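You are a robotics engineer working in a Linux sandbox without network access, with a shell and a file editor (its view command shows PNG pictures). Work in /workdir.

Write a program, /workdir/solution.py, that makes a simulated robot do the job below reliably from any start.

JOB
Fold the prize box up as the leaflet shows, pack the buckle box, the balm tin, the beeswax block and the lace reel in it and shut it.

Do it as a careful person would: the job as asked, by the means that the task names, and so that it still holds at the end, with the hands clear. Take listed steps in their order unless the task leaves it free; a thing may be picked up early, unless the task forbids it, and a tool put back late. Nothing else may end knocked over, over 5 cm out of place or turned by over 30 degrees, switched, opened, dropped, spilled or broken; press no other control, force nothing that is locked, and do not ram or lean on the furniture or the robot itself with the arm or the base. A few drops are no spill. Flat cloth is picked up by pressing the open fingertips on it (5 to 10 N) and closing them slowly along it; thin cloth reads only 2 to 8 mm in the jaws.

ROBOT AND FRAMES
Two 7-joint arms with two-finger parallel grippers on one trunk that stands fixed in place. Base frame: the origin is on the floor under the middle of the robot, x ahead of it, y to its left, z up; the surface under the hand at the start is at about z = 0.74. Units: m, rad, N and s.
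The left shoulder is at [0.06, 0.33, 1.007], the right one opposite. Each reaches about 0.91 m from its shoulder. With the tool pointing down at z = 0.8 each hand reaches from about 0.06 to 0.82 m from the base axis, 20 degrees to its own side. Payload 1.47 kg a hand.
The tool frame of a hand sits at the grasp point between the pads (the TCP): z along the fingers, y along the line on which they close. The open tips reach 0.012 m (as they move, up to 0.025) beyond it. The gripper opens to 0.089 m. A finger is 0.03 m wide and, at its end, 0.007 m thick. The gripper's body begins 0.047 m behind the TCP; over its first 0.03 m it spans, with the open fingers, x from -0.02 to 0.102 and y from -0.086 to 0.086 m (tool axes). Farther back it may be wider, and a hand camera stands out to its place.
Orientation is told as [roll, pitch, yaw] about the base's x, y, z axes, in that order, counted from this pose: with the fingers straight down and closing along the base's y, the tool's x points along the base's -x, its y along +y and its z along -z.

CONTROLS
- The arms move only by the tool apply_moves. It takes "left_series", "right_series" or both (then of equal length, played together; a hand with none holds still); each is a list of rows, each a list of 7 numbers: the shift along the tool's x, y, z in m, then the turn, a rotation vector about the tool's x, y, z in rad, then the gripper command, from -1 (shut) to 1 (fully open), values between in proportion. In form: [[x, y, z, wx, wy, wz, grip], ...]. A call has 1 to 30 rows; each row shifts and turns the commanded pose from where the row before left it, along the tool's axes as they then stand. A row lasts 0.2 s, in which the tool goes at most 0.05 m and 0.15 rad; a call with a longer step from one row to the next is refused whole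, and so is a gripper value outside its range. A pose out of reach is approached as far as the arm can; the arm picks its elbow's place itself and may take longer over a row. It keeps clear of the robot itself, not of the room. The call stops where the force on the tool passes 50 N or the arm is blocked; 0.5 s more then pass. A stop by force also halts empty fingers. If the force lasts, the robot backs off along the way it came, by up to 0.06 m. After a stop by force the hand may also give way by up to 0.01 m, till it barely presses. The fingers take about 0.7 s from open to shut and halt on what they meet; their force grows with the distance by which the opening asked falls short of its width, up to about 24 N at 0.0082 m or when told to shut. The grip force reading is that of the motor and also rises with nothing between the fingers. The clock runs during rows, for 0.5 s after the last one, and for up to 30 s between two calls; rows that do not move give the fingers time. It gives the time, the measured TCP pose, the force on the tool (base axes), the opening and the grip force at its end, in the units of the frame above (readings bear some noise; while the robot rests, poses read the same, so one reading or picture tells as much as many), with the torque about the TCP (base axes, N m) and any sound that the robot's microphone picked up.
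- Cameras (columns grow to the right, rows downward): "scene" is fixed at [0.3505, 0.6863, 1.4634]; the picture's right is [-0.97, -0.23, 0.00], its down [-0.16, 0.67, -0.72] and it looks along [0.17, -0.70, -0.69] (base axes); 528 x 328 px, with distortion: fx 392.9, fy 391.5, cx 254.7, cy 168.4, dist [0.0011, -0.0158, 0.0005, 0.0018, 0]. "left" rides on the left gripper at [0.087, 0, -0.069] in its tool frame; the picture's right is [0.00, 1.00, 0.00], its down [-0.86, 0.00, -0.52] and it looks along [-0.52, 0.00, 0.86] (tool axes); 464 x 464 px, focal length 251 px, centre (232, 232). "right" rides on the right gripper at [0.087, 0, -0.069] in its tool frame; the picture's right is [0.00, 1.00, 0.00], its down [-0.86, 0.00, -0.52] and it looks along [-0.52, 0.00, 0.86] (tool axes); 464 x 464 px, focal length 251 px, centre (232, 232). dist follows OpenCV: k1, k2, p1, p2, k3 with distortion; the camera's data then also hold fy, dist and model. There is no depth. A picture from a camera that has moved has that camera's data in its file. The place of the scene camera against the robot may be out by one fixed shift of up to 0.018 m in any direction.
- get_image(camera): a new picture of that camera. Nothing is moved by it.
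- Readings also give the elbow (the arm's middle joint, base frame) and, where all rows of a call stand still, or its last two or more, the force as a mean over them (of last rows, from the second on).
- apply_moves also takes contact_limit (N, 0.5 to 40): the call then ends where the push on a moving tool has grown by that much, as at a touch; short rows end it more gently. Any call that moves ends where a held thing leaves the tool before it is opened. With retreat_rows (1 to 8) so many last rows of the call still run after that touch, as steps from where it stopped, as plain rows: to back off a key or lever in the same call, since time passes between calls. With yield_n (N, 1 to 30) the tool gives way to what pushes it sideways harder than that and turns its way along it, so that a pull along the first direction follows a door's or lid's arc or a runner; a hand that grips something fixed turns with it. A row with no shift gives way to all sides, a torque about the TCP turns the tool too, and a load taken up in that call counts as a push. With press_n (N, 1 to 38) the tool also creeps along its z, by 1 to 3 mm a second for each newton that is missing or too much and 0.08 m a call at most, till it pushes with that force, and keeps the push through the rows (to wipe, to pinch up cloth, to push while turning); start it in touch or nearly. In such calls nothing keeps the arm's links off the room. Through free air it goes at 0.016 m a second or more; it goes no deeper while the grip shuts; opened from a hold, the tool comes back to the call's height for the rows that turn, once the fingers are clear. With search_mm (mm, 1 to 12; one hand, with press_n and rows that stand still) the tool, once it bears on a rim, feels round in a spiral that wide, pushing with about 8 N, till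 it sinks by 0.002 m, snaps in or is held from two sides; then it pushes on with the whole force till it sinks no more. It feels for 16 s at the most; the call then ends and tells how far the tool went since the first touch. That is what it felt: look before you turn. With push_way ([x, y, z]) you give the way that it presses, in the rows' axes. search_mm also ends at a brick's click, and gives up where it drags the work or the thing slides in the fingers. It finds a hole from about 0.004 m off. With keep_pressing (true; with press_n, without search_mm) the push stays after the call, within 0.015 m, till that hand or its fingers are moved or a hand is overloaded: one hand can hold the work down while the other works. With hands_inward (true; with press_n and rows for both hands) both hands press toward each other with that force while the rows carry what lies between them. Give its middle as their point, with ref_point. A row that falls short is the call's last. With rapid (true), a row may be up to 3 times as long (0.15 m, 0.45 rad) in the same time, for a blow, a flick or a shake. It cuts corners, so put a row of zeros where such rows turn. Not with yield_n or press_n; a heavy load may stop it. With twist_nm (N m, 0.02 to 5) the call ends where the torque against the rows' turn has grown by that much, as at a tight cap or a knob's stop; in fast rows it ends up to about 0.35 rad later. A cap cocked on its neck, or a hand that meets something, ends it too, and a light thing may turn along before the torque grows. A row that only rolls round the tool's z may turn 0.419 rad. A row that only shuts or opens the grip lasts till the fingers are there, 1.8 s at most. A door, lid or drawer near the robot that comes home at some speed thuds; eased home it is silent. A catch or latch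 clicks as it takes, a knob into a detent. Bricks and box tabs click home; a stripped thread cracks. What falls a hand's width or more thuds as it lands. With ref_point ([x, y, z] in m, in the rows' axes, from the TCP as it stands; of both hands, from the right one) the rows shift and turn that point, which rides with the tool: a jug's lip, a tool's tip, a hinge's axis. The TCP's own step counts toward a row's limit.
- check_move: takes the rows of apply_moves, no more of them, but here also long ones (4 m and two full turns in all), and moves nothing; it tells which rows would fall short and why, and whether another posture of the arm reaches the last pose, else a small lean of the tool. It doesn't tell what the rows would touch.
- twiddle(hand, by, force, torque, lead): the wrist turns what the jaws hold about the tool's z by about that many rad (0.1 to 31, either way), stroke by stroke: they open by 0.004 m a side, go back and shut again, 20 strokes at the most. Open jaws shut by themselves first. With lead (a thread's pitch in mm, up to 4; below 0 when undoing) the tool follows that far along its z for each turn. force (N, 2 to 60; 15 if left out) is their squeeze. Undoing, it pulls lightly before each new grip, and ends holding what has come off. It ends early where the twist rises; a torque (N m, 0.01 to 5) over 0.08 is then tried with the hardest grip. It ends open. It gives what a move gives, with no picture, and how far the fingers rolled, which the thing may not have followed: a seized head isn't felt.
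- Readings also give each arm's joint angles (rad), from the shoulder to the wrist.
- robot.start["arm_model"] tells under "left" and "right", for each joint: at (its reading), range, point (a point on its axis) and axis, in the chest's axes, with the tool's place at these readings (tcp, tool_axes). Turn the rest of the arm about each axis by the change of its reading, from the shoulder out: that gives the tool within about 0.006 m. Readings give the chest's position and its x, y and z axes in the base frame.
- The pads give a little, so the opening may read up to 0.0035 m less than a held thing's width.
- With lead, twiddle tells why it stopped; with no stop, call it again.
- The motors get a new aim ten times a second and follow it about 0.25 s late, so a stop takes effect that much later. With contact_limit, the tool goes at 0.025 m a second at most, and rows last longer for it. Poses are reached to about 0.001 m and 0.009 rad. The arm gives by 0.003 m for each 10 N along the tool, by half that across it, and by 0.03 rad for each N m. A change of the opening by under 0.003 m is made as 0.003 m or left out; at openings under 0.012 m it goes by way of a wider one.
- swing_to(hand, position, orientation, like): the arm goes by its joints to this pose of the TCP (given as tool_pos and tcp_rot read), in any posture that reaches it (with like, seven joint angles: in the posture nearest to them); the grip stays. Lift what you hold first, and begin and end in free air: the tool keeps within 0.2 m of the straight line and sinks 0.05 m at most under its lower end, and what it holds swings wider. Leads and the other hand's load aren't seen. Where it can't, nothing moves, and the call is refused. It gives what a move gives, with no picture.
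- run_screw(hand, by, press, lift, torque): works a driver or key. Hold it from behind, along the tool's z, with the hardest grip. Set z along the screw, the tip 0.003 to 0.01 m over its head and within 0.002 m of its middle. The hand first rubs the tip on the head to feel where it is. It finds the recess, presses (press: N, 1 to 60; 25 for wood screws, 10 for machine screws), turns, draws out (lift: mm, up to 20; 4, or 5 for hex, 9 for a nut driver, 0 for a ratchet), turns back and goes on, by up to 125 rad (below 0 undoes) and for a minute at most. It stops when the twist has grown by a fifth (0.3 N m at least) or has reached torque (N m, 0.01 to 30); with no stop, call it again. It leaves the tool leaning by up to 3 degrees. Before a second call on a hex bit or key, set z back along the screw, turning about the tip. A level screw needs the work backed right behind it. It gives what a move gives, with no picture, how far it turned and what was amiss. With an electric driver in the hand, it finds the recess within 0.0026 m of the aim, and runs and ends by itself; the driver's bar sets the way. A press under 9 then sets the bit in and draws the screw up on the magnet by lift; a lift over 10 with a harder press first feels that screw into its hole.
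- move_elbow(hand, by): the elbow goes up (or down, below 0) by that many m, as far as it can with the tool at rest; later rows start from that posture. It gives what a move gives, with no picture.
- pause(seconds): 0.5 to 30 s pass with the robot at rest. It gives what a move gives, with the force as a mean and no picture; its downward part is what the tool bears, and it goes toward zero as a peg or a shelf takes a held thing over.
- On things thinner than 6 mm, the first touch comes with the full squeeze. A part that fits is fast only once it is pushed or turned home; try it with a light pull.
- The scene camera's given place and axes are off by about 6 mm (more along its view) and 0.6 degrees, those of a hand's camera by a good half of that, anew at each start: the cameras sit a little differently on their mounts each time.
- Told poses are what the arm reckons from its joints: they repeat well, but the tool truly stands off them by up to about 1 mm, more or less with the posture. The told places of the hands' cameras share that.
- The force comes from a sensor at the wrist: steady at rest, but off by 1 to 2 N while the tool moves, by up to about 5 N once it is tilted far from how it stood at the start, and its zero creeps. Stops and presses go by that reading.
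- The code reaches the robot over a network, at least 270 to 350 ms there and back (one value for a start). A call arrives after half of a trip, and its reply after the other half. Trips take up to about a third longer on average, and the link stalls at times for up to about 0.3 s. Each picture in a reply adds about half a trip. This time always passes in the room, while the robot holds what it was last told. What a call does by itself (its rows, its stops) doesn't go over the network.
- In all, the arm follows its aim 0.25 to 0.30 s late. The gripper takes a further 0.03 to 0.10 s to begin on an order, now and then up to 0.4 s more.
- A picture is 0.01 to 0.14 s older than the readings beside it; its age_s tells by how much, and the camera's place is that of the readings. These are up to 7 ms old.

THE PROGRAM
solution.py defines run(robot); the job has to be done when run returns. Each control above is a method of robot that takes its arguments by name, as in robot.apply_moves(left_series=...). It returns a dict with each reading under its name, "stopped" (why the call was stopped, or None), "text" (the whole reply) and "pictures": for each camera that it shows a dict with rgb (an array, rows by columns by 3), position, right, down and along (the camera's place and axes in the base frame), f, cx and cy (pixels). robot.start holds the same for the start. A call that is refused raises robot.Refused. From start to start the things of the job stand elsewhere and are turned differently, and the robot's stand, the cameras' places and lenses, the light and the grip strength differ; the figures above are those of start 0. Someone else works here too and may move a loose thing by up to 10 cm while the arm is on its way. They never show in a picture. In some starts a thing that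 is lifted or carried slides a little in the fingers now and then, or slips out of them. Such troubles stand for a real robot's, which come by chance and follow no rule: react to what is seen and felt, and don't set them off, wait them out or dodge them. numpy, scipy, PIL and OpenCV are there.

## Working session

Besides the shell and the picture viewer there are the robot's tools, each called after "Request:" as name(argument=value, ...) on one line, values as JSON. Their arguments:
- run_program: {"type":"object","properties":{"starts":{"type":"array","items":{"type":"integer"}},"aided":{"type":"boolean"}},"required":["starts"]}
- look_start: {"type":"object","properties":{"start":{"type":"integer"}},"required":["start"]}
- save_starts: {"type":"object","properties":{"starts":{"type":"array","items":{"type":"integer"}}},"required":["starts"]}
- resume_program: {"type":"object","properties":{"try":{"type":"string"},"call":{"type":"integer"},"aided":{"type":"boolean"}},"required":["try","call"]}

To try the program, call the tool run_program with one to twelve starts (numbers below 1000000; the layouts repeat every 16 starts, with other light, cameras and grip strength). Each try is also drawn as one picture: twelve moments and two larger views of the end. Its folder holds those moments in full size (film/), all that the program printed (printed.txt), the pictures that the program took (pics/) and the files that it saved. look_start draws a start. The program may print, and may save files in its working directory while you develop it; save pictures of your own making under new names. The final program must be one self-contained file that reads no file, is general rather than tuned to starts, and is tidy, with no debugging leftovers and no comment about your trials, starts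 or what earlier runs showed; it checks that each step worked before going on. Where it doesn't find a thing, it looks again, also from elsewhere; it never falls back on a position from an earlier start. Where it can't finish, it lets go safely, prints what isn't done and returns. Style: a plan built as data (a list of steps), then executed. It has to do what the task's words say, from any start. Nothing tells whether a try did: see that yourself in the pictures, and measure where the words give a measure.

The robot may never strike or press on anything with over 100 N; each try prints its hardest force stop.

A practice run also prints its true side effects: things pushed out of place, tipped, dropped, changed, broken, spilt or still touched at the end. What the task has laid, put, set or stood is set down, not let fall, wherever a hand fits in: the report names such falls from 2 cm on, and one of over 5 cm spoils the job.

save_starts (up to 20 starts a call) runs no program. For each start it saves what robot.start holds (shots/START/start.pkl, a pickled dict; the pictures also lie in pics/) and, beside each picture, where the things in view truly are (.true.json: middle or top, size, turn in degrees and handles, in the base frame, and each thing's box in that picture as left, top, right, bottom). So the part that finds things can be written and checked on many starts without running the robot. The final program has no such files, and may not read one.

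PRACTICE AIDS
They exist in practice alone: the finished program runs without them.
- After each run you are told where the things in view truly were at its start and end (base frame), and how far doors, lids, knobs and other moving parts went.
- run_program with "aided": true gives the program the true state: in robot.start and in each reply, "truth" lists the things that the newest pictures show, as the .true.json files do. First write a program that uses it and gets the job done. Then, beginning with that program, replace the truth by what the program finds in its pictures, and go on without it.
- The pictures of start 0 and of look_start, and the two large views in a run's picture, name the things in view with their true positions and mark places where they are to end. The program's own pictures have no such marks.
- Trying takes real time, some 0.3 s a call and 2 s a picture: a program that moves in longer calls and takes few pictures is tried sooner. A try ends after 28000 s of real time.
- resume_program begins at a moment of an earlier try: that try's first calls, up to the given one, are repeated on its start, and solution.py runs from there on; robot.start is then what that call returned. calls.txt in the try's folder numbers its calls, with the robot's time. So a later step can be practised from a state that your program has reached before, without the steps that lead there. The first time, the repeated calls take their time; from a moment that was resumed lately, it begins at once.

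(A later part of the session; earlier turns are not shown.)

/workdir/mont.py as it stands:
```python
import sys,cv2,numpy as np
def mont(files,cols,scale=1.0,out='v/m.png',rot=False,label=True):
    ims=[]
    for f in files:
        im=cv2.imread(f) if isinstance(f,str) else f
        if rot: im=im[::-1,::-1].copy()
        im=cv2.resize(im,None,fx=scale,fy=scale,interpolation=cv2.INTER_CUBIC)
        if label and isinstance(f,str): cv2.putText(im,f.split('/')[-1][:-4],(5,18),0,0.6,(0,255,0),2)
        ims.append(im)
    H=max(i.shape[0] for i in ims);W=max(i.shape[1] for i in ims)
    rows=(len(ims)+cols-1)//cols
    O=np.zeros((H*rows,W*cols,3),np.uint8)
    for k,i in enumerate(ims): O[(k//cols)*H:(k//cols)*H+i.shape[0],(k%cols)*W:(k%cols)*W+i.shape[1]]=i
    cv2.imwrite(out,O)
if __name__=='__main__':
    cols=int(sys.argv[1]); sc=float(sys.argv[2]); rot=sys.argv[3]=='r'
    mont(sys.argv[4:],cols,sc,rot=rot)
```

```bash
cd /workdir && cat src/skills.py
```

```text
ACROSS = {"left": 450, "right": 90}     # headings at which the jaws close along the box's x
ALONG = {"left": 540, "right": 0}       # and along its y, with the camera away from the other hand
FRONT, BACK = (0, -76.5), (0, 76.5)


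def skin(hinge, out, *panels, off=0.0):
    """Follows (length, fold) pairs from a hinge on the table; gives the point on the outer face and its normal."""
    point, angle = vec(*hinge[:2], 1.5), 0.0
    for length, fold in panels:
        angle += fold
        point = point + length * (cos(angle) * way(out) + sin(angle) * UP)
    normal = sin(angle) * way(out) - cos(angle) * UP
    return point + (1.5 + off) * normal, normal


class Hands:
    """What the hands can do to the box and the things, wherever the eyes last saw them."""

    def __init__(self, arms, eyes):
        self.arms, self.eyes, self.move = arms, eyes, arms.move

    @property
    def frame(self):
        return self.eyes.box.frame

    def angle(self, panel):
        return self.eyes.box.angles[panel]

    def expect(self, angles):
        """Tells the eyes how these panels should now stand, and that they may spring."""
        self.eyes.box = self.eyes.box.folded(angles)
        self.eyes.loose = list(dict.fromkeys(self.eyes.loose + list(angles)))

    def travel(self, hand, goal, z=None):
        return self.arms.travel(hand, goal, z or self.eyes.box.top + 25)

    def press(self, poses, forces, **meanwhile):
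        """Sets shut fingers down on the card and has them push with these forces."""
        arms = self.arms
        self.move({**meanwhile, **{hand: self.travel(hand, pose) + at(30, pose.moved(25 * UP)) + at(8, pose.moved(5 * UP))
                                   for hand, pose in poses.items()}})
        wanted = {hand: arms.force(hand)[2] + forces[hand] for hand in poses}
        deeper = {hand: 5 + forces[hand] / 5 for hand in poses}
        for _ in range(6):
            self.move({hand: at(4, arms.pose[hand].moved(-mm * UP)) for hand, mm in deeper.items()})
            lack = {hand: wanted[hand] - arms.force(hand)[2] for hand in poses}
            if all(lack[hand] < 0.15 * forces[hand] for hand in poses):
                break
            deeper = {hand: np.clip(lack[hand] / (2.5 if lack[hand] > 0 else 7), -3, 6) for hand in poses}

    def hold(self, hand, spot, lean, heading, force, **meanwhile):
        self.press({hand: self.frame.touch((*spot, 3), UP, heading, lean)}, {hand: force}, **meanwhile)

    def drag(self, places, spots=((-30, -20), (55, 230)), forces=(9, 9), pace=15):
        """Slides the open blank along under a finger tip of each hand, by a good part of a quarter turn at most."""
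        places = places[abs(places[:, 2] - places[0, 2]) < 72]
        middle, stands = Frame(*places[len(places) // 2]), {}
        for hand, spot in zip(HANDS, spots):
            heading = outward(hand, middle.point((*spot, 0))) - middle.yaw
            lean = next((lean for lean in range(8, 28, 2) if
                         stretch(hand, placed(places, [spot - WRIST * sin(lean) * way(heading)[:2]])).max() < 0), 28)
            stands[hand] = (*spot, 3), UP, heading, -lean * way(heading)
        self.press({hand: self.frame.touch(*stand) for hand, stand in stands.items()}, dict(zip(HANDS, forces)))
        sunk = {hand: self.arms.pose[hand].tip - self.frame.touch(*stand).tip for hand, stand in stands.items()}
        self.move({hand: at(1e3, *[Frame(*place).touch(*stand).moved(sunk[hand]) for place in paced(places, pace)])
                   for hand, stand in stands.items()})
        self.eyes.box = Box(Frame(*places[-1]), self.eyes.box.angles)
        self.move({hand: at(4, self.arms.pose[hand].at_height(12)) for hand in HANDS})

    def pinch(self, hand, heading, **meanwhile):
        """Takes the box by its front wall."""
        pose = self.frame.pose((0, -73.2, 18), heading, grip=grip_for(36))
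        self.move({hand: self.travel(hand, pose) + at(20, pose), **meanwhile})
        self.move({hand: at(5, pose.but(grip=grip_for(18)), *[pose.but(grip=-1)] * 3)})
        if not 1.5 < self.arms.width(hand) < 14:
            raise Trouble("the front wall is not between the fingers")

    def unpinch(self, hand):
        pose = self.arms.pose[hand].but(grip=grip_for(36))
        self.move({hand: at(5, pose, pose, pose) + at(25, pose.at_height(75))})

    def swing(self, places):
        """Slides the box along by its front wall."""
        self.pinch("left", ALONG["left"], right=self.travel("right", Pose((330, -480, TABLE + 200), 45)))
        self.move({"left": at(1e3, *[Frame(*place).pose((0, -73.2, 18.5), ALONG["left"]) for place in paced(places)])},
                  laden=True)
        self.eyes.box = Box(Frame(*places[-1]), self.eyes.box.angles)
        self.unpinch("left")

    def catch(self, hand, pad, edge, out, push, holder, lying=True):
        """Feels with the outer pad for the edge of a panel while the other hand holds the box.

        Gives how far out of its place the edge was felt, and how far beyond it the pad is now aimed."""
        arms, u, other = self.arms, way(out), OTHER[hand]
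        start = pad(edge + 8 * u)
        self.hold(other, *holder, **{hand: self.travel(hand, start) + at(30, start.moved(25 * UP))})
        rest, width = arms.force(hand), (start.grip + 1) * 44.35
        self.move({hand: at(8, start.moved(7 * UP)) + at(3, start),
                   other: at(2, arms.pose[other].moved(arms.force(other) * (1, 1, 0) / 2.6))})
        edge, aim = edge + UP * max(0, (arms.force(hand) - rest)[2] - 4) / 3.3, -2.0
        for tries in range(5):
            self.move({hand: at(3, pad(edge + 8 * u), pad(edge + aim * u)) if aim == -2 else at(3, pad(edge + aim * u))})
            felt = (arms.force(hand) - rest) @ self.frame.axes @ u
            if felt > push - 1.5 - tries:
                bite = (arms.measured(hand).tip - arms.pose[hand].tip) @ self.frame.axes @ u + (arms.width(hand) - width) / 2
                self.felt(aim + bite, bite)
                return aim + bite, bite
            aim -= min(4, (push - felt) / 2)
        if lying:
            raise Trouble("no edge was felt")
        return 0.0, 3.0

    def felt(self, *a):
        pass

    def fold(self, panel, hand, heading, hinge, length, push, holder, top, seconds):
        """Turns a lying panel up with the open fingers, then bends it over to `top` so that it stays standing."""
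        frame, out, hinge = self.frame, PANELS[panel][2], vec(*hinge, 0)

        def pad(p, width=50, lean=4.5):
            return frame.pad(p, heading, out, width, lean)

        def under(angle, r, width=50):
            return pad(skin(hinge, out, (r, angle))[0], width, np.interp(angle, [30, 72, 110], [4.5, 18, 24]))

        def arc(end):
            return at(5, *[under(a, length - np.interp(a, [50, 72], [bite, 4])) for a in np.linspace(5, end, 9)])

        if self.angle(panel) < 40:
            edge = hinge + length * way(out) - UP
            shift, bite = self.catch(hand, pad, edge, out, push, holder, self.angle(panel) < 10)
            hinge, edge, r = hinge + shift * way(out), edge + shift * way(out), length - 12
            for _ in range(3):      # a first lift by friction leaves the edge high enough to get under it
                self.move({hand: arc(50) + at(8, under(36, length + 5), pad(edge + 6 * way(out) + 6 * UP))
                           + at(3, pad(edge + 3 * way(out)), pad(edge - bite * way(out)))})
                self.move({hand: arc(72)})
                if np.linalg.norm(self.arms.force(hand)) > 2:
                    break
                bite += 1.5
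            else:
                raise Trouble("the " + panel + " slips off the finger")
            self.move({hand: at(5, under(78, r))})
            self.move({hand: at(8, *[under(a, r, np.interp(a, [80, 120], [50, 26])) for a in (85, 95, 105, 115)])
                       + at(10, under(100, r + 6, 26), under(85, length + 3, 26), under(80, length + 15, 26))})
            self.move({hand: at(10, self.arms.pose[hand].but(grip=-1))})
        else:
            self.hold(OTHER[hand], *holder)
        self.crease(hand, heading, hinge, out, length - 10, top, seconds)

    def crease(self, hand, heading, hinge, out, r, top, seconds):
        """Bends a panel over with the shut fingers till their reading shows that it is at `top`, and keeps it there."""
        frame, angles = self.frame, np.arange(60, 180, 0.25)

        def behind(angle, off=0):
            return frame.touch(*skin(hinge, out, (r, angle), off=off), heading,
                               way(out) * np.interp(angle, [90, 160], [22, 8]))

        def reached():
            pose = self.arms.measured(hand)
            nose = frame.local(pose.tip + NOSE @ pose.axes.T) - hinge - 1.5 * UP
            return np.interp(-1.2, [min(nose @ (sin(a) * way(out) - cos(a) * UP)) for a in angles], angles)

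        aim = top + 4
        self.move({hand: self.travel(hand, behind(38, 6), 62) + at(20, behind(38, 6))})
        self.move({hand: at(10, *map(behind, np.linspace(50, top - 12, 8))) + at(3, behind(aim))})
        for _ in range(5):
            self.arms.pause(2)
            short = top - reached()
            self.felt(aim, top - short)
            if short < 1.5:
                break
            aim += min(4, 0.7 * short)
            self.move({hand: at(2, behind(aim))})
        self.arms.pause(seconds)
        self.move({hand: at(12, *map(behind, np.linspace(top, 64, 8)[1:])) + at(20, behind(55, 6), behind(55, 6).at_height(75))})

    def further(self, panel, goal, first):
        """How far to bend a panel for it to rest at the goal: `first` at first, then more by what is lacking."""
        before = self.eyes.bent.get(panel)
        top = before + 1.2 * (goal - self.angle(panel)) if before and self.angle(panel) > 55 else before or first
        self.eyes.bent[panel] = min(top, 172)
        return self.eyes.bent[panel]

    def raise_side(self, hand):
        s, panel = SIGN[hand], hand + " side"
        self.fold(panel, hand, ACROSS[hand], (91.5 * s, 0), 49, 11, ((-20 * s, 0), (-22 * s, 0, 0), ALONG[OTHER[hand]], 24),
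                  self.further(panel, 91, 152), 6)
        self.expect({panel: 91, hand + " front ear": -20, hand + " back ear": -20})

    def turn_ears(self, hand):
        """Sweeps both ears of a side round, from outside, with the shut fingers upright."""
        s, frame = SIGN[hand], self.frame

        def behind(end, angle, off=0):
            along, normal = vec(-s * sin(angle), end * cos(angle), 0), vec(s * cos(angle), end * sin(angle), 0)
            p = 36 * along + np.clip(3 * normal, -1, 1) * (SIDE, 13, 0)
            p += normal * (abs(normal) @ (SIDE, 13, 0) + 1.5 + off - p @ normal)
            return frame.pose(p + (92 * s, 73.2 * end, 14), ALONG[hand])

        ears = {end: hand + name for end, name in ((1, " back ear"), (-1, " front ear")) if self.angle(hand + name) < EARS}
        self.hold(OTHER[hand], (-30 * s, 0), (-18 * s, 0, 0), ALONG[OTHER[hand]], 12,
                  **{hand: self.travel(hand, behind(max(ears), -35, 14))})
        for end, ear in ears.items():
            self.move({hand: self.travel(hand, behind(end, -35, 14)) + at(25, behind(end, -35, 14))})
            self.move({hand: at(12, *[behind(end, a) for a in np.linspace(-35, 152, 14)])})
            self.arms.pause(3)
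            self.move({hand: at(20, *[behind(end, a) for a in (130, 110, 90, 70, 60)]) + at(30, behind(end, 60).at_height(75))})
            self.eyes.box = self.eyes.box.folded({ear: 83})

    def square(self):
        """Nudges both sides upright, since their ears drag on the card."""
        def beside(hand, angle, off=0):
            return self.frame.touch(*skin((91.5 * SIGN[hand], 0), OUT[hand], (40, angle), off=off), ALONG[hand],
                                    14 * way(OUT[hand]))

        self.move({h: self.travel(h, beside(h, 60, 8)) + at(25, beside(h, 60, 8)) for h in HANDS})
        self.move({h: at(6, beside(h, 75), *[beside(h, 90)] * 3) for h in HANDS})
        self.move({h: at(10, beside(h, 70, 4)) + at(25, beside(h, 70, 4).at_height(80)) for h in HANDS})

    def lift_front(self, holder):
        """Takes the front by its edge, which overhangs the table, stands it up and starts the fold at its top."""
        frame = self.frame

        def pad(p, width=56):
            return frame.pad(p, ALONG["right"], 270, width, 13)

        shift, _ = self.catch("right", pad, vec(0, -178, -3), 270, 7, holder, self.angle("front wall") < 6)
        hinge = (0, -76 - shift)

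        def outer(wall, top, inner, r):
            return skin(hinge, 270, (49, wall), (6.7, top), (r, inner))[0]

        self.move({"right": at(6, *[pad(outer(wall, bend, bend, 46) - 3 * vec(0, -cos(wall), 1 + sin(wall)))
                                    for wall, bend in ((3, 3), (8, 7), (14, 10), (25, 11), (40, 11), (55, 11))])})
        self.move({"right": at(8, pad(outer(68, 6, 5, 36)), pad(outer(82, 6, 5, 36), 50))})
        self.move({"right": at(6, *[pad(outer(*k, 36), 40) for k in ((90, 8, 7), (92, 20, 10), (92, 35, 9), (92, 50, 8))])})
        self.arms.pause(1)
        self.move({"right": at(12, *[pad(outer(*k), 40) for k in ((80, 35, 3, 38), (60, 25, 2, 42), (52, 22, 2, 60))])})
        self.move({"right": at(10, self.arms.pose["right"].but(grip=-1))})
        self.expect({"front wall": 52, "wall top": 25})
        return hinge

    def lock_front(self):
        """Rolls the front over the ears and down inside, and pushes it home till its tabs click into the base."""
        arms, frame, back = self.arms, self.frame, self.frame.axes[:, 1]
        holder = (22, 48), 27 * way(135), 495, 34
        self.square()
        if self.angle("front wall") < 30:
            hinge = self.lift_front(holder)
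        else:
            hinge = FRONT
            self.hold("left", *holder)

        def on(wall, top, inner, r=35, off=0):
            lean = np.interp(wall + top + inner, [100, 180, 220], [16, 4, -2])
            return frame.touch(*skin((33, hinge[1]), 270, (49, wall), (6.7, top), (r, inner), off=off), 270, lean * way(270))

        first, held = on(46, 15, 0, off=6), arms.pose["left"]
        self.move({"right": self.travel("right", first, 125) + at(20, first)})
        self.move({"right": at(5, *[on(*k) for k in ((65, 28, 3), (85, 36, 6), (90, 50, 8), (90, 80, 10), (90, 90, 35),
                                                     (90, 90, 55, 42), (90, 90, 66, 44))])})
        for i in range(16):
            push, (_, y, z) = arms.force("right") @ back, frame.local(arms.measured("right").tip)
            if push > 36 or y < hinge[1] + 23 or "click" in arms.reply["text"]:
                break
            self.move({"right": at(3, arms.pose["right"].moved(-3 * back + UP * (0.7 * np.clip(5 + 0.45 * i - z, -3, 3) - 0.3))),
                       "left": at(3, held.moved(0.35 * max(0, push - 3) * back))})
        self.move({"right": at(2, arms.pose["right"].at_height(-3)), "left": at(1, arms.pose["left"])})
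        self.move({"right": at(3, arms.measured("right").at_height(-1).moved(-4 * back)), "left": at(1, held)})
        seat = frame.touch((-68, frame.local(arms.measured("right").tip)[1] - 19.5, 53), UP, ALONG["left"], (-28, 0, 0))
        self.move({"left": self.travel("left", seat.moved(100 * back), 85) + at(30, seat.at_height(85), seat.moved(14 * UP))
                   + at(4, seat.moved(-3 * UP))})
        for _ in range(6):
            if arms.force("left")[2] < 28:
                self.move({"left": at(3, arms.pose["left"].moved(-3 * UP))})
        self.move({"left": at(8, seat.at_height(85)), "right": at(2, arms.measured("right").moved(8 * back + 3 * UP))})
        self.eyes.box, self.eyes.loose = self.eyes.box.folded(LOCKED), []

    def behind_lid(self, wall, lid, off=0, r=120):
        """Shut fingers against the outside of the lid: a wedge under its end while it is low, else on its face."""
        lean = (0, np.interp(wall + lid, [50, 100, 170], [38, 25, 12]), 0)
        if wall + lid < 52:
            return self.frame.pose(skin(BACK, 90, (49.5, wall), (144.5, lid))[0] + (0, off, 0), 180, lean,
                                   by=(0, -13, -23))
        return self.frame.touch(*skin(BACK, 90, (49.5, wall), (r, lid), off=off), 180, lean)

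    def raise_back(self):
        """Stands the tray on its back wall, which bends that upright, and sets it down again."""
        def tipped(angle):
            point, _ = skin(BACK, 270, (149.7, angle), off=-18.5)
            return self.frame.pose(point - min(2, angle / 5) * UP, 180, (0, angle, 0))

        self.pinch("right", 180, left=self.travel("left", self.eyes.aside("left")))
        self.move({"right": at(15, *map(tipped, (5, 10, 20, 30, 45, 60, 75, 90)))}, laden=True)
        self.arms.pause(2)
        self.move({"right": at(25, *map(tipped, (75, 60, 45, 30, 20, 10))) + at(8, tipped(4), tipped(0))}, laden=True)
        self.expect({"back wall": 34})
        self.unpinch("right")

    def lay_back(self):
        """Presses the lid down again, so that its wings and flap can be folded on the table."""
        def inside(wall, off=0):
            point, normal = skin(BACK, 90, (159.5, wall), off=-3 - off)
            return self.frame.touch(point, -normal, 180, (0, -10, 0))

        self.pinch("left", ALONG["left"], right=self.travel("right", inside(60, 5), 235))
        self.move({"right": at(25, inside(60, 5)) + at(15, *map(inside, (50, 40, 30, 20, 10, 4))) + at(3, inside(0, -1))})
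        self.arms.pause(8)
        self.move({"right": at(20, inside(0, 140))})
        self.expect({"back wall": 6})
        self.unpinch("left")

    def raise_wing(self, hand):
        s, panel = SIGN[hand], hand + " wing"
        self.fold(panel, hand, ACROSS[hand], (87 * s, 212), 39, 14, ((-20 * s, 205), (-22 * s, 0, 0), ALONG[OTHER[hand]], 24),
                  self.further(panel, 94, 155), 6)
        self.expect({panel: 93})

    def raise_flap(self):
        self.fold("flap", "right", 180, (0, 269), 40, 14, ((0, 190), (0, -24, 0), ALONG["left"], 24),
                  self.further("flap", 70, 125), 2)
        self.expect({"flap": 70})

    def grasps(self, thing, seen):
        """Ways to take the thing, as (cost, heading, lean, whether the jaws close along its length)."""
        out = outward("left", seen.place)
        for quarter in range(4):
            heading = out if thing.round else wrap(seen.yaw + 90 + 90 * quarter, out)
            leans = [lean for lean in range(0, 28, 2)
                     if stretch("left", seen.place[None, :2] - WRIST * sin(lean) * way(heading)[:2]) < 0]
            if leans and abs(heading - 360) < 115:
                yield leans[0] + 12 * (quarter % 2) + 0.01 * abs(heading - 400), heading, leans[0], quarter % 2 == 0

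    def free_spot(self, thing, lengthwise):
        """The thing's spot in the box, or the nearest that leaves room for it and the fingers."""
        spots = np.stack(np.meshgrid(np.arange(-60, 61), np.arange(-40, 46)), -1).reshape(-1, 2)
        body = thing.size / 2
        jaws = vec(body[0] + 14, SIDE) if lengthwise else vec(SIDE, body[1] + 14)
        gaps = [((82, 64) - body - abs(spots - (0, 4))).min(1), ((87, 68) - jaws - abs(spots - (0, 2))).min(1)]
        for other, seen in self.eyes.things.items():
            if other is not thing and seen and self.eyes.in_tray(seen.place):
                apart = abs(spots - self.frame.local(seen.place)[:2]) - other.extent(seen.yaw - self.frame.yaw, np.eye(2))
                gaps += [(apart - body).max(1), (apart - jaws).max(1)]
        return spots[(np.minimum(np.min(gaps, 0), 4) - 0.02 * np.linalg.norm(spots - thing.spot, axis=1)).argmax()]

    def set_down(self, pose, width):
        """Lowers the held thing till it bears and lets it go; gives False, still holding, if it bears too high."""
        self.move({"left": self.travel("left", pose, 72) + at(15, pose.moved(24 * UP))}, laden=True)
        self.move({"left": at(4, pose.moved(-3 * UP))}, laden=True, contact_limit=3)
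        if self.arms.measured("left").tip[2] > pose.tip[2] + 14:
            return False
        pose = self.arms.pose["left"].but(grip=grip_for(width + 7))
        self.move({"left": at(3, pose, pose, pose) + at(20, pose.at_height(90))})
        return True

    def pack(self, thing):
        arms, eyes = self.arms, self.eyes
        seen = eyes.seek(thing)
        for _ in range(3):
            _, heading, lean, lengthwise = min(self.grasps(thing, seen), default=(None,) * 4)
            if heading is None:
                raise Trouble("the " + thing.name + " is out of reach")
            width = thing.size[0 if lengthwise else 1]

            def around(place, heading, opening):
                return Frame(*place[:2], 0).pose(UP * (place[2] - TABLE + 4 + SIDE * sin(lean)), heading, -lean * way(heading),
                                                 grip_for(opening), by=(0, 0, tips_beyond(width)))

            pick = around(seen.place, heading, width + 7 if eyes.in_tray(seen.place) else min(88, width + 24))
            self.move({"left": self.travel("left", pick, 72)})
            before, seen = seen, thing.find(eyes.view("left"), eyes.level)
            self.felt(*(seen.place - before.place)[:2] if seen else (99,), seen and seen.miss)
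            if seen and np.linalg.norm(seen.place - before.place) < 7:
                break
            eyes.things[thing] = seen or before
            seen = eyes.seek(thing)
        else:
            raise Trouble("the " + thing.name + " is not where it was seen")
        self.move({"left": at(15, pick.moved(26 * UP))})
        if not self.move({"left": at(5, pick)}, contact_limit=6):
            raise Trouble("the fingers met something on their way down")
        pick = pick.but(grip=grip_for(width - 10))
        self.move({"left": at(5, pick.but(grip=grip_for(width + 5)), pick, pick, pick)})
        if abs(arms.width("left") - width) > 5:
            raise Trouble("the " + thing.name + " is not between the fingers")
        spot = self.frame.point((*self.free_spot(thing, lengthwise), 3))
        if not self.set_down(around(spot, self.frame.yaw + (630 if lengthwise else 540), width - 10), width):
            self.set_down(pick, width)
            raise Trouble("the " + thing.name + " did not go down into the box")

    def shut(self):
        """The right hand brings the lid over; the left steadies the box and tucks the flap in behind the front wall."""
        arms, frame = self.arms, self.frame

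        def front(z, off=0, y=-78):
            return frame.touch((0, y - off, z), vec(0, -1, 0), 630, (0, -25, 0))

        def flap(lid, fold, r=31, off=0):
            return frame.touch(*skin(BACK, 90, (49.5, 90), (143, lid), (r, fold), off=off), 630, (0, -25, 0))

        def lid(wall, fold):
            return self.behind_lid(wall, fold, r=np.interp(fold, [10, 50], [120, 75]))

        first = self.behind_lid(min(30, self.angle("back wall") - 3), 2, 20)
        self.move({"right": self.travel("right", first, 215) + at(25, first),
                   "left": self.travel("left", front(40, 8), 90) + at(25, front(40, 8)) + at(4, front(40, 0.5))})
        self.move({"right": at(12, *[lid(*k) for k in ((32, 2), (45, 4), (60, 6), (75, 8), (88, 8), (91, 15), (92, 22),
                                                       (92, 30), (92, 38), (92, 46), (91, 54), (90, 62))])})
        ready = flap(62, 55, 31, 6)
        self.move({"left": at(12, front(40, 32), front(40, 32).at_height(ready.tip[2] - TABLE + 3), ready)})
        for tucks in (((62, 65), (62, 78)), ((62, 90), (63, 100)), ((66, 104, 29), (70, 104, 25))):
            self.move({"left": at(4, *[flap(*k) for k in tucks]), "right": at(3, lid(90, tucks[-1][0]))})
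        self.move({"right": at(2, lid(90, 78)), "left": at(3, front(67, 0, -64))})
        self.move({"left": at(6, front(67, 14), front(46, 14), front(46, 0.5))})
        self.move({"right": at(2, lid(90, 84), lid(90, 88), lid(90, 91.5))})
        arms.pause(6)
        self.move({"right": at(4, arms.pose["right"].moved(20 * UP)), "left": at(6, front(46, 15))})
        self.expect({"back wall": 88, "lid": 91})

    def let_go(self):
        """Opens the fingers a little where they hold something, and draws both hands back along their tools."""
        arms = self.arms
        if arms.width("left") > 25 and arms.pose["left"].grip < grip_for(arms.width("left") - 4):
            self.move({"left": at(5, arms.pose["left"].at_height(0))}, laden=True, contact_limit=3)
        poses = {hand: arms.measured(hand) for hand in HANDS}
        for hand, pose in poses.items():
            if pose.grip < grip_for(arms.width(hand) - 1):
                poses[hand] = pose.but(grip=min(1.0, grip_for(arms.width(hand) + 16)))
        self.move({hand: at(3, pose, pose, pose) + at(10, pose.moved(-pose.axes[:, 2] * max(0, TABLE + 90 - pose.tip[2])))
                   for hand, pose in poses.items()})

    def withdraw(self):
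        """Lets go and takes the hands to their own sides, one at a time, as far as each can."""
        with suppress(Trouble, self.arms.robot.Refused):
            self.let_go()
        for hand in ("left", "right", "left"):
            goal = self.eyes.aside(hand).but(grip=self.arms.pose[hand].grip)
            with suppress(Trouble, self.arms.robot.Refused):
                self.move({hand: self.travel(hand, goal)})
            with suppress(self.arms.robot.Refused):
                self.arms.unwind(hand, goal)
```

```bash
cd /workdir && cat off.py t6.py last.sh; ls runs | tail -20; ls runs/052*/ | head -30; nproc; df -h . | tail -1
```

```text
for f in ('motion','see','route','skills','job'): exec(open(f'src/{f}.py').read())
import pickle,glob,time,sys
from mont import mont
np.set_printoptions(precision=1,suppress=True,linewidth=200)
SH={'right side':'RS','left side':'LS','right front ear':'RFE','left front ear':'LFE','right back ear':'RBE','left back ear':'LBE','front wall':'FW','wall top':'WT','inner wall':'IW','back wall':'BW','lid':'LID','flap':'FL','right wing':'RW','left wing':'LW'}
TN={k:'prize box '+{'flap':'lid flap','right wing':'right lid wing','left wing':'left lid wing'}.get(k,k) for k in SH}
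def load(run):
    P=pickle.load(open(glob.glob(f'runs/{run}*/pics.pkl')[0],'rb'))
    for p in P:
        p['picture']['rgb']=cv2.imdecode(p['picture']['rgb'],-1); T=p['T']
        if 'prize box' in T:
            t=T['prize box']; p['true']=Box(Frame(1000*t['centre'][0],1000*t['centre'][1],wrap(t['yaw'],-130)),{k:T[v]['now'] for k,v in TN.items() if v in T})
        p['belief']=Box(Frame(*p['place']),p['angles'])
    return P
def view(p,mount=None): return View(p['hand'],p['picture'],p['mount'] if mount is None else mount)
def draw(v,box,what='rgb',k=2,crop=None):
    im=v.rgb[...,::-1] if what=='rgb' else np.dstack([np.clip((v.shade+0.9)/1.2,0,1)*255]*3)
    im=cv2.resize(im.astype(np.uint8),None,fx=k,fy=k,interpolation=cv2.INTER_CUBIC)
    if box is not None:
        for x,y in box.visible(v)[2]: cv2.circle(im,(int((x+.5)*k*16-8),int((y+.5)*k*16-8)),14,(0,0,255),-1,cv2.LINE_AA,4)
    return im[crop[0]*k:crop[1]*k] if crop else im
exec(open('off.py').read())
names=[s.name for s in PLAN]
for run in sys.argv[1:]:
  for d in sorted(glob.glob(f'runs/{run}*')):
    P=load(d[5:]); print(d)
    for p in P:
        if 'look' not in p['by'][:3] or 'true' not in p: continue
        v=[view(p)]; t=p['true']; step=PLAN[names.index(p['step'])]
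        states=step.states if 'bring' not in p['by'] else ()
        if p['belief'].angles['inner wall']==90: p['belief']=p['belief'].folded(LOCKED); t=t.folded(LOCKED)
        b=locate(p['belief'],v,states,p['loose']); s=b.support(v,2); c=t.frame.local(b.frame.origin)
        o=f"  {p['n']:3d} {p['step'][:22]:22s} s={s[0]/max(s[1],1):.2f}/{s[1]:.0f} err({c[0]:.1f},{c[1]:.1f},{b.frame.yaw-t.frame.yaw:.1f})"
        for k in SH:
            if abs(t.angles[k]-b.angles[k])>4 and k not in('wall top','inner wall'): o+=f" {SH[k]}={b.angles[k]:.0f}/{t.angles[k]:.0f}"
        print(o)
R=$(ls -d runs/* | tail -${1:-1} | head -1); echo $R; cat $R/printed.txt
046_start11
047_start16
047_start17
047_start18
047_start19
047_start20
047_start21
047_start22
047_start23
048_start16
049_start16
049_start17
049_start22
050_start17
051_start17
052_start18
052_start19
052_start22
052_start25
053_start25
runs/052_start18/:
calls.txt
film
film.png
moves.txt
pics
pics.pkl
printed.txt
solution.py
states.txt

runs/052_start19/:
calls.txt
film
film.png
moves.txt
pics
pics.pkl
printed.txt
solution.py
states.txt

runs/052_start22/:
calls.txt
film
film.png
moves.txt
pics
pics.pkl
printed.txt
2
/dev/vda        252G  2.0G   80G   3% /
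```

```bash
cd /workdir && cut -c1-220 runs/052_start18/moves.txt | head -150
```

```text
[0] fold up the right side (call 0) q75,-16,-44,120,-11,72,-144 q81,-32,-48,124,-24,80,-138
1 go t=1.8 L(331,210,320) e1 R(330,-261,320) e1 box(481,-193) -109/0 
4 go t=5.5 L(580,210,320) e0 R(580,-260,320) e0 q128,-26,-102,85,-25,89,-155 box(481,-193) -109/0 
5 unwind t=7.9 L(581,210,320) e0 box(481,-193) -109/0 
6 unwind t=11.9 R(580,-260,320) e0 box(481,-193) -109/0 
9 press t=23.4 L(-19,-12,9) e3 R(53,245,11) e1 box(-8,-2) -0/0 
10 press t=24.6 L(-19,-11,5) e3 lF(-1,-1,4) R(52,245,5) e2 rF(-0,-0,3) box(-7,-1) -0/0 
11 press t=25.7 L(-19,-11,5) e5 lF(-1,-2,7) R(52,245,5) e4 rF(1,-3,6) box(-7,-1) -0/0 
12 press t=26.8 L(-19,-11,5) e6 lF(-1,-3,9) R(52,245,5) e6 rF(1,-3,8) box(-7,-1) -0/0 
13 press t=28.0 L(-19,-11,5) e6 lF(-1,-3,9) R(52,245,5) e6 rF(0,-2,8) box(-7,-1) -0/0 
14 drag t=30.7 L(5,-78,5) e8 lF(-1,3,8) R(-5,188,5) e9 rF(3,3,8) box(8,-57) 14/0 
15 drag t=32.3 L(-20,-12,11) e1 R(53,244,11) e1 box(-11,9) -4/0 
16 go t=36.0 L(-310,0,200) e0 R(63,60,219) e1 box(-11,9) -4/0 
  look 17 t=36 [ 419. -190.  -93.] s=0.60/1044 err(0.8,-1.5,1.0)
18 go t=40.3 L(-63,60,219) e1 R(309,17,200) e1 box(-1,2) -1/0 
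20 go t=44.1 L(-310,-16,200) e0 R(64,61,219) e1 box(-1,2) -1/0 
22 go t=50.9 L(-309,-16,200) e0 R(-63,60,220) e1 box(-1,2) -1/0 
23 unwind t=53.3 R(-64,60,219) e0 box(-1,2) -1/0 
25 press t=59.4 L(-6,1,14) e1 R(124,0,25) e1 w50 box(-0,1) -0/0 
26 press t=60.9 L(-5,1,8) e6 lF(-2,-2,10) box(-1,2) -0/0 
27 press t=62.2 L(-5,2,8) e12 lF(-6,-5,19) box(0,2) -0/0 
28 press t=63.3 L(-5,2,8) e14 lF(-6,-6,22) box(0,3) -0/0 
29 catch t=65.3 L(-5,2,8) e15 lF(-1,-1,18) R(124,0,0) e2 w51 rF(0,-3,6) box(0,3) -0/0 
30 catch t=67.2 lF(-1,-1,19) R(115,1,0) e2 w52 rF(3,-1,5) box(0,3) -0/0 
31 catch t=68.5 lF(-1,-1,19) R(115,1,-0) e5 w52 rF(9,-1,6) box(0,3) -0/0 
    felt 0.4 6.3
32 fold t=74.0 lF(-2,-2,19) R(114,2,0) e5 w53 rF(8,-2,11) box(-1,3) -0/0 
33 fold t=78.2 lF(-2,-2,19) R(82,-0,49) e0 w50 box(-1,3) -0/0 
34 fold t=85.1 lF(-2,-2,19) R(119,0,0) e3 w52 rF(4,-4,11) box(-1,3) -0/0 
35 fold t=86.6 lF(-2,-2,19) R(113,1,-0) e6 w52 rF(9,-2,8) box(-1,3) -0/0 
36 fold t=90.9 lF(-3,-2,20) R(87,2,51) e4 w52 rF(6,-2,5) box(-1,3) -0/0 RS=62 
37 fold t=92.8 lF(-5,-2,20) R(79,3,46) e5 w52 rF(4,2,5) box(-3,4) -0/0 RS=82 
38 fold t=95.7 lF(-4,-2,19) R(93,-0,69) e1 w26 box(-3,4) -0/0 RS=50 
39 fold t=97.2 lF(-4,-2,20) R(93,0,69) e1 box(-3,4) -0/0 
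40 crease t=99.1 lF(-4,-2,20) R(136,-0,8) e1 box(-3,4) -0/0 
41 crease t=103.0 lF(-4,-1,19) R(66,0,21) e4 rF(8,-7,17) box(-3,4) -0/0 RS=144 RFE=-19 RBE=-19 
42 crease t=105.8 lF(-4,-1,19) rF(7,-4,11) box(-3,4) -0/0 RS=147 RFE=-28 RBE=-28 
    felt 156.0 148.4
43 crease t=106.9 lF(-4,-2,20) R(65,1,18) e3 rF(8,-5,15) box(-3,4) -0/0 RFE=-32 RBE=-32 
44 crease t=109.7 lF(-4,-1,20) rF(6,-2,11) box(-3,4) -0/0 RS=149 RFE=-39 RBE=-39 
    felt 158.5 150.9
45 crease t=116.6 lF(-4,-1,20) rF(5,-2,9) box(-3,4) -0/0 RFE=-42 RBE=-42 
46 crease t=119.8 lF(-4,-2,20) R(130,0,75) e0 box(-3,4) -0/0 RS=89 RFE=-21 RBE=-21 
47 go t=123.6 L(-309,-22,200) e0 R(64,60,219) e1 box(-4,3) -0/0 
48 unwind t=125.7 R(64,60,219) e0 box(-4,3) -0/0 
  look 49 t=126 [ 422. -188.  -94.] s=0.93/970 err(1.7,-1.1,0.2) RS=90/89 RFE=-21/-21 RBE=-22/-21
[1] fold up the left side (call 49) q41,-10,-11,128,-2,62,118 q16,-11,-12,127,12,63,-87
50 press t=133.4 L(-124,1,24) e1 w50 R(6,-0,13) e0 box(-2,1) -0/0 
51 press t=134.9 R(6,0,8) e6 rF(1,-6,15) box(-2,1) -0/0 
52 press t=136.0 R(6,0,8) e10 rF(2,-11,27) box(-2,1) -0/0 
53 catch t=138.1 L(-123,-0,1) e2 w50 lF(-0,-2,4) R(6,0,8) e11 rF(1,-3,23) box(-2,1) -0/0 
54 catch t=139.9 L(-116,1,0) e3 w51 lF(-4,-0,4) rF(1,-3,22) box(-2,1) -0/0 
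55 catch t=141.2 L(-116,2,-0) e6 w52 lF(-9,-2,6) rF(1,-3,22) box(-2,1) -0/0 
    felt 1.0 6.2
56 fold t=146.7 L(-116,1,0) e6 w52 lF(-8,-2,6) rF(0,-1,21) box(-2,1) -0/0 
57 fold t=151.0 L(-83,-0,49) e0 w50 rF(0,-2,21) box(-1,1) -0/0 
58 fold t=157.9 L(-118,1,1) e3 w50 lF(-2,0,4) rF(0,-1,21) box(-1,1) -0/0 
59 fold t=159.4 L(-115,2,0) e7 w52 lF(-10,-3,7) rF(0,-1,21) box(-1,1) -0/0 
60 fold t=163.7 L(-84,0,49) e0 w50 rF(2,-2,21) box(0,1) -0/0 LS=5 
61 fold t=170.6 L(-118,1,1) e3 w50 lF(-2,-1,4) rF(2,-2,22) box(0,1) -0/0 
62 fold t=172.3 L(-114,2,0) e7 w52 lF(-9,-2,7) rF(2,-2,21) box(0,1) -0/0 
63 fold t=176.6 L(-86,1,47) e4 w50 lF(-2,1,-2) rF(2,-2,22) box(0,1) -0/0 LS=66 
64 fold t=178.0 L(-81,1,43) e4 w50 lF(-4,-0,1) rF(3,-2,21) box(0,1) -0/0 LS=70 
65 fold t=180.9 L(-94,0,68) e1 w26 rF(2,-2,22) box(0,1) -0/0 LS=51 
66 fold t=182.2 L(-93,0,68) e0 rF(2,-2,21) box(0,2) -0/0 
67 crease t=184.1 L(-137,0,9) e0 rF(2,-2,22) box(0,2) -0/0 
68 crease t=188.0 L(-68,1,22) e6 lF(-9,-5,10) rF(3,-1,21) box(0,2) -0/0 LS=142 LFE=-15 LBE=-15 
69 crease t=190.8 lF(-8,-3,7) rF(3,-1,21) box(0,2) -0/0 LS=145 LFE=-23 LBE=-23 
    felt 156.0 145.2
70 crease t=192.1 L(-66,2,21) e6 lF(-9,-4,10) rF(3,-1,21) box(0,2) -0/0 LS=146 LFE=-28 LBE=-28 
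71 crease t=194.9 lF(-9,-3,9) rF(3,-1,21) box(0,2) -0/0 
    felt 160.0 147.4
72 crease t=196.2 L(-65,2,20) e7 lF(-10,-5,11) rF(3,-1,21) box(0,2) -0/0 LS=149 LFE=-34 LBE=-34 
73 crease t=199.0 lF(-7,-3,7) rF(3,-1,21) box(0,2) -0/0 LS=153 LFE=-51 LBE=-51 
    felt 163.2 152.6
74 crease t=205.8 lF(-6,-2,6) rF(3,-1,21) box(1,2) -0/0 LFE=-56 LBE=-56 
75 crease t=209.1 L(-131,0,75) e1 rF(3,-1,21) box(0,2) -0/0 LS=92 LFE=-30 LBE=-30 
76 go t=215.2 L(-310,-20,200) e1 R(63,60,219) e0 box(0,1) -0/0 
  look 77 t=215 [ 421. -189.  -94.] s=0.94/1560 err(1.1,-1.7,-0.1) LS=93/92 LFE=-30/-30 LBE=-29/-30
[2] turn in the left ears (call 77) q26,-10,4,128,1,62,25 q15,-11,-12,127,12,63,-88
78 press t=222.8 L(-140,81,77) e1 R(16,0,13) e0 box(-1,2) 0/0 
79 press t=224.3 R(16,1,7) e3 rF(1,-2,7) box(-1,2) 0/0 
80 press t=225.3 R(16,1,7) e5 rF(1,-5,13) box(-1,2) 0/0 
81 turn_ears t=227.2 L(-140,81,14) e0 rF(1,-4,13) box(-1,2) 0/0 
82 turn_ears t=232.3 L(-58,55,14) e1 rF(0,-3,13) box(-1,2) 0/0 LS=88 LBE=146 
83 turn_ears t=236.3 rF(1,-3,13) box(-1,2) 0/0 
84 turn_ears t=239.0 L(-77,106,74) e1 rF(0,-3,12) box(-1,2) 0/0 LBE=84 
85 turn_ears t=241.7 L(-141,-81,13) e1 rF(0,-3,12) box(-1,2) 0/0 
86 turn_ears t=246.5 L(-59,-56,14) e1 rF(0,-3,12) box(-1,3) 0/0 LS=86 LFE=140 
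87 turn_ears t=250.3 rF(0,-3,12) box(-1,3) 0/0 
88 turn_ears t=253.1 L(-77,-106,74) e1 rF(0,-3,12) box(-1,3) 0/0 LFE=80 
89 go t=259.2 L(-310,-22,199) e1 R(64,59,219) e1 box(-1,3) 0/0 
  look 90 t=259 [ 422. -189.  -94.] s=0.96/1160 err(1.2,-1.8,-0.1) LS=87/86 LFE=82/80 LBE=84/84
[3] turn in the right ears (call 90) q38,-10,-8,128,-1,62,117 q15,-11,-11,127,12,63,-88
91 press t=266.0 L(-16,1,12) e1 R(140,81,77) e1 box(-1,2) 0/0 
92 press t=267.4 L(-15,1,7) e4 lF(-2,-1,6) box(-1,2) 0/0 
93 press t=268.5 L(-15,1,7) e6 lF(-2,-3,10) box(-1,2) 0/0 
94 press t=269.6 L(-15,1,7) e7 lF(-3,-4,12) box(-1,2) 0/0 
95 turn_ears t=271.4 lF(-2,-3,12) R(140,80,14) e1 box(-0,2) 0/0 
96 turn_ears t=276.3 lF(-2,-3,11) R(59,55,14) e0 box(-0,2) 0/0 RS=87 RBE=148 
97 turn_ears t=280.1 lF(-2,-3,11) box(-0,2) 0/0 
98 turn_ears t=282.8 lF(-2,-3,11) R(76,105,75) e1 box(-0,2) 0/0 RBE=84 
99 turn_ears t=285.5 lF(-1,-2,10) R(141,-81,13) e1 box(-0,2) 0/0 
100 turn_ears t=290.4 lF(-2,-2,11) R(59,-55,14) e1 box(-0,2) 0/0 RFE=146 
101 turn_ears t=294.2 lF(-2,-2,11) box(-0,2) 0/0 RS=85 
102 turn_ears t=296.9 lF(-2,-2,11) R(77,-105,75) e0 box(-0,2) 0/0 RFE=83 
103 go t=302.8 L(-310,-21,200) e1 R(63,60,219) e1 box(-0,2) 0/0 
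104 unwind t=304.8 R(64,60,219) e0 box(-0,2) 0/0 
  look 105 t=305 [ 423. -190.  -94.] s=0.99/1055 err(0.8,-1.4,-0.1) RS=86/85 RFE=86/83 LFE=85/80 RBE=85/84
[4] roll the front over and lock its tabs (call 105) q37,-9,-7,127,-1,62,117 q15,-11,-11,127,12,63,-88
106 square t=312.1 L(-134,-0,21) e1 R(133,-1,22) e1 box(-1,1) 0/0 
107 square t=314.5 L(-108,0,37) e1 R(108,-0,37) e0 box(-1,0) -1/0 RS=89 LS=91 
108 square t=316.4 L(-124,0,80) e1 R(124,-0,80) e0 box(-1,0) -1/0 
109 press t=320.6 L(31,39,14) e1 lF(1,0,1) R(-0,-157,25) e1 w56 box(-1,0) -1/0 
110 press t=322.2 L(33,41,9) e10 lF(-3,-3,15) box(0,2) 0/0 
111 press t=323.5 L(33,41,9) e16 lF(-7,-6,24) box(1,3) 0/0 
112 press t=324.8 L(34,42,9) e20 lF(-8,-8,29) box(1,3) 0/0 
113 press t=325.9 L(34,42,9) e23 lF(-9,-8,33) box(2,4) 0/0 
114 catch t=328.2 L(35,42,9) e24 lF(-1,-2,28) R(-1,-157,0) e1 w56 box(2,4) 0/0 
115 catch t=330.1 lF(-1,-2,28) R(0,-148,0) e0 w56 box(2,4) 0/0 
116 catch t=331.4 lF(1,-1,27) R(1,-146,-0) e2 w57 rF(-1,-4,1) box(2,4) 0/0 
117 catch t=332.5 lF(-0,-1,28) R(1,-145,-1) e3 w57 rF(-1,-5,0) box(2,4) 0/0 
    felt -4.1 3.1
118 lift_front t=337.8 lF(0,-1,27) R(-0,-85,90) e0 w56 box(2,5) 0/0 RS=86 LS=85 RFE=86 LFE=84 FW=57 WT=9 IW=8 
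119 lift_front t=339.9 lF(0,-1,28) R(0,-54,97) e1 w51 rF(0,-1,-1) box(2,5) 0/0 RFE=88 LFE=88 FW=80 WT=7 IW=6 
120 lift_front t=342.5 lF(0,-0,28) R(0,-15,78) e1 w40 rF(-0,-3,2) box(2,5) 0/0 RFE=94 LFE=94 FW=91 WT=46 IW=13 
121 lift_front t=344.3 lF(1,-0,27) rF(-0,-3,2) box(2,5) -1/0 
122 lift_front t=347.2 lF(0,-0,27) R(1,-100,108) e1 w40 box(2,5) -1/0 RFE=84 LFE=82 FW=49 WT=23 IW=1 
123 lift_front t=348.7 lF(0,-0,28) R(0,-100,108) e0 box(2,5) -1/0 
124 lock_front t=355.5 lF(0,-0,27) R(29,-140,125) e0 box(2,5) -1/0 
125 lock_front t=358.0 lF(1,-0,27) R(34,-145,59) e1 box(2,5) -1/0 
126 lock_front t=365.0 lF(1,-0,27) R(33,-21,58) e2 rF(-1,-2,4) box(2,5) -1/0 RFE=98 LFE=98 FW=91 WT=68 IW=16 
127 lock_front t=368.2 lF(1,0,27) R(33,-28,12) e3 rF(-1,3,2) box(2,5) -1/0 RS=90 LS=90 RFE=90 LFE=90 FW=89 WT=97 IW=54 
128 lock_front t=369.6 L(35,43,9) e24 lF(0,-0,27) R(34,-31,9) e3 rF(0,3,3) box(2,5) -1/0 IW=59 
129 lock_front t=370.8 L(35,43,9) e24 lF(0,-0,27) R(33,-33,8) e5 rF(-0,5,4) box(2,5) -1/0 IW=61 
130 lock_front t=372.1 L(35,43,9) e24 lF(0,-0,28) R(34,-33,8) e8 rF(-0,9,6) box(2,5) -1/0 
131 lock_front t=373.4 L(35,43,9) e24 lF(-0,-3,28) R(34,-34,8) e11 rF(0,13,7) box(2,5) -1/0 
132 lock_front t=374.6 L(35,43,9) e24 lF(-3,-5,30) R(34,-34,8) e13 rF(1,18,8) box(2,5) -1/0 IW=63 
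133 lock_front t=375.9 L(35,43,9) e23 lF(-3,-8,31) R(34,-34,8) e16 rF(-1,20,9) box(2,5) -1/0 WT=96 
134 lock_front t=377.2 L(35,43,9) e23 lF(-5,-10,32) R(34,-38,8) e16 rF(0,20,9) box(2,4) -1/0 WT=87 IW=77 
135 lock_front t=378.6 L(35,42,9) e23 lF(-5,-10,32) R(34,-40,8) e16 rF(1,21,9) box(2,4) -1/0 WT=80 IW=86 
136 lock_front t=379.8 L(35,42,9) e23 lF(-5,-10,32) R(34,-43,8) e16 rF(1,21,9) box(2,4) -1/0 WT=75 IW=95 
137 lock_front t=381.1 L(35,42,9) e24 lF(-5,-10,32) R(34,-49,8) e14 rF(-0,17,8) box(3,4) -1/0 WT=70 IW=108 
138 lock_front t=382.4 L(35,41,9) e23 lF(-3,-9,31) R(34,-52,6) e13 rF(0,19,2) box(3,3) -1/0 WT=74 
139 lock_front t=383.9 L(35,41,9) e23 lF(-3,-8,31) R(33,-52,3) e14 rF(2,17,8) box(3,3) -1/0 WT=80 IW=100 heard: click, click
140 lock_front t=385.8 L(35,41,9) e24 lF(2,-1,27) R(33,-52,3) e6 rF(2,4,9) box(3,3) -1/0 
141 lock_front t=390.9 L(-54,-70,60) e3 lF(-1,-1,7) rF(1,3,10) box(2,2) -1/0 
142 lock_front t=392.0 L(-54,-70,60) e6 lF(-1,-2,11) rF(1,3,10) box(2,2) -1/0 
143 lock_front t=393.1 L(-54,-70,59) e8 lF(-3,-4,16) rF(1,3,10) box(2,2) -1/0 
144 lock_front t=394.2 L(-54,-70,59) e11 lF(-5,-6,22) rF(1,4,10) box(2,2) -1/0 WT=82 IW=98 
```

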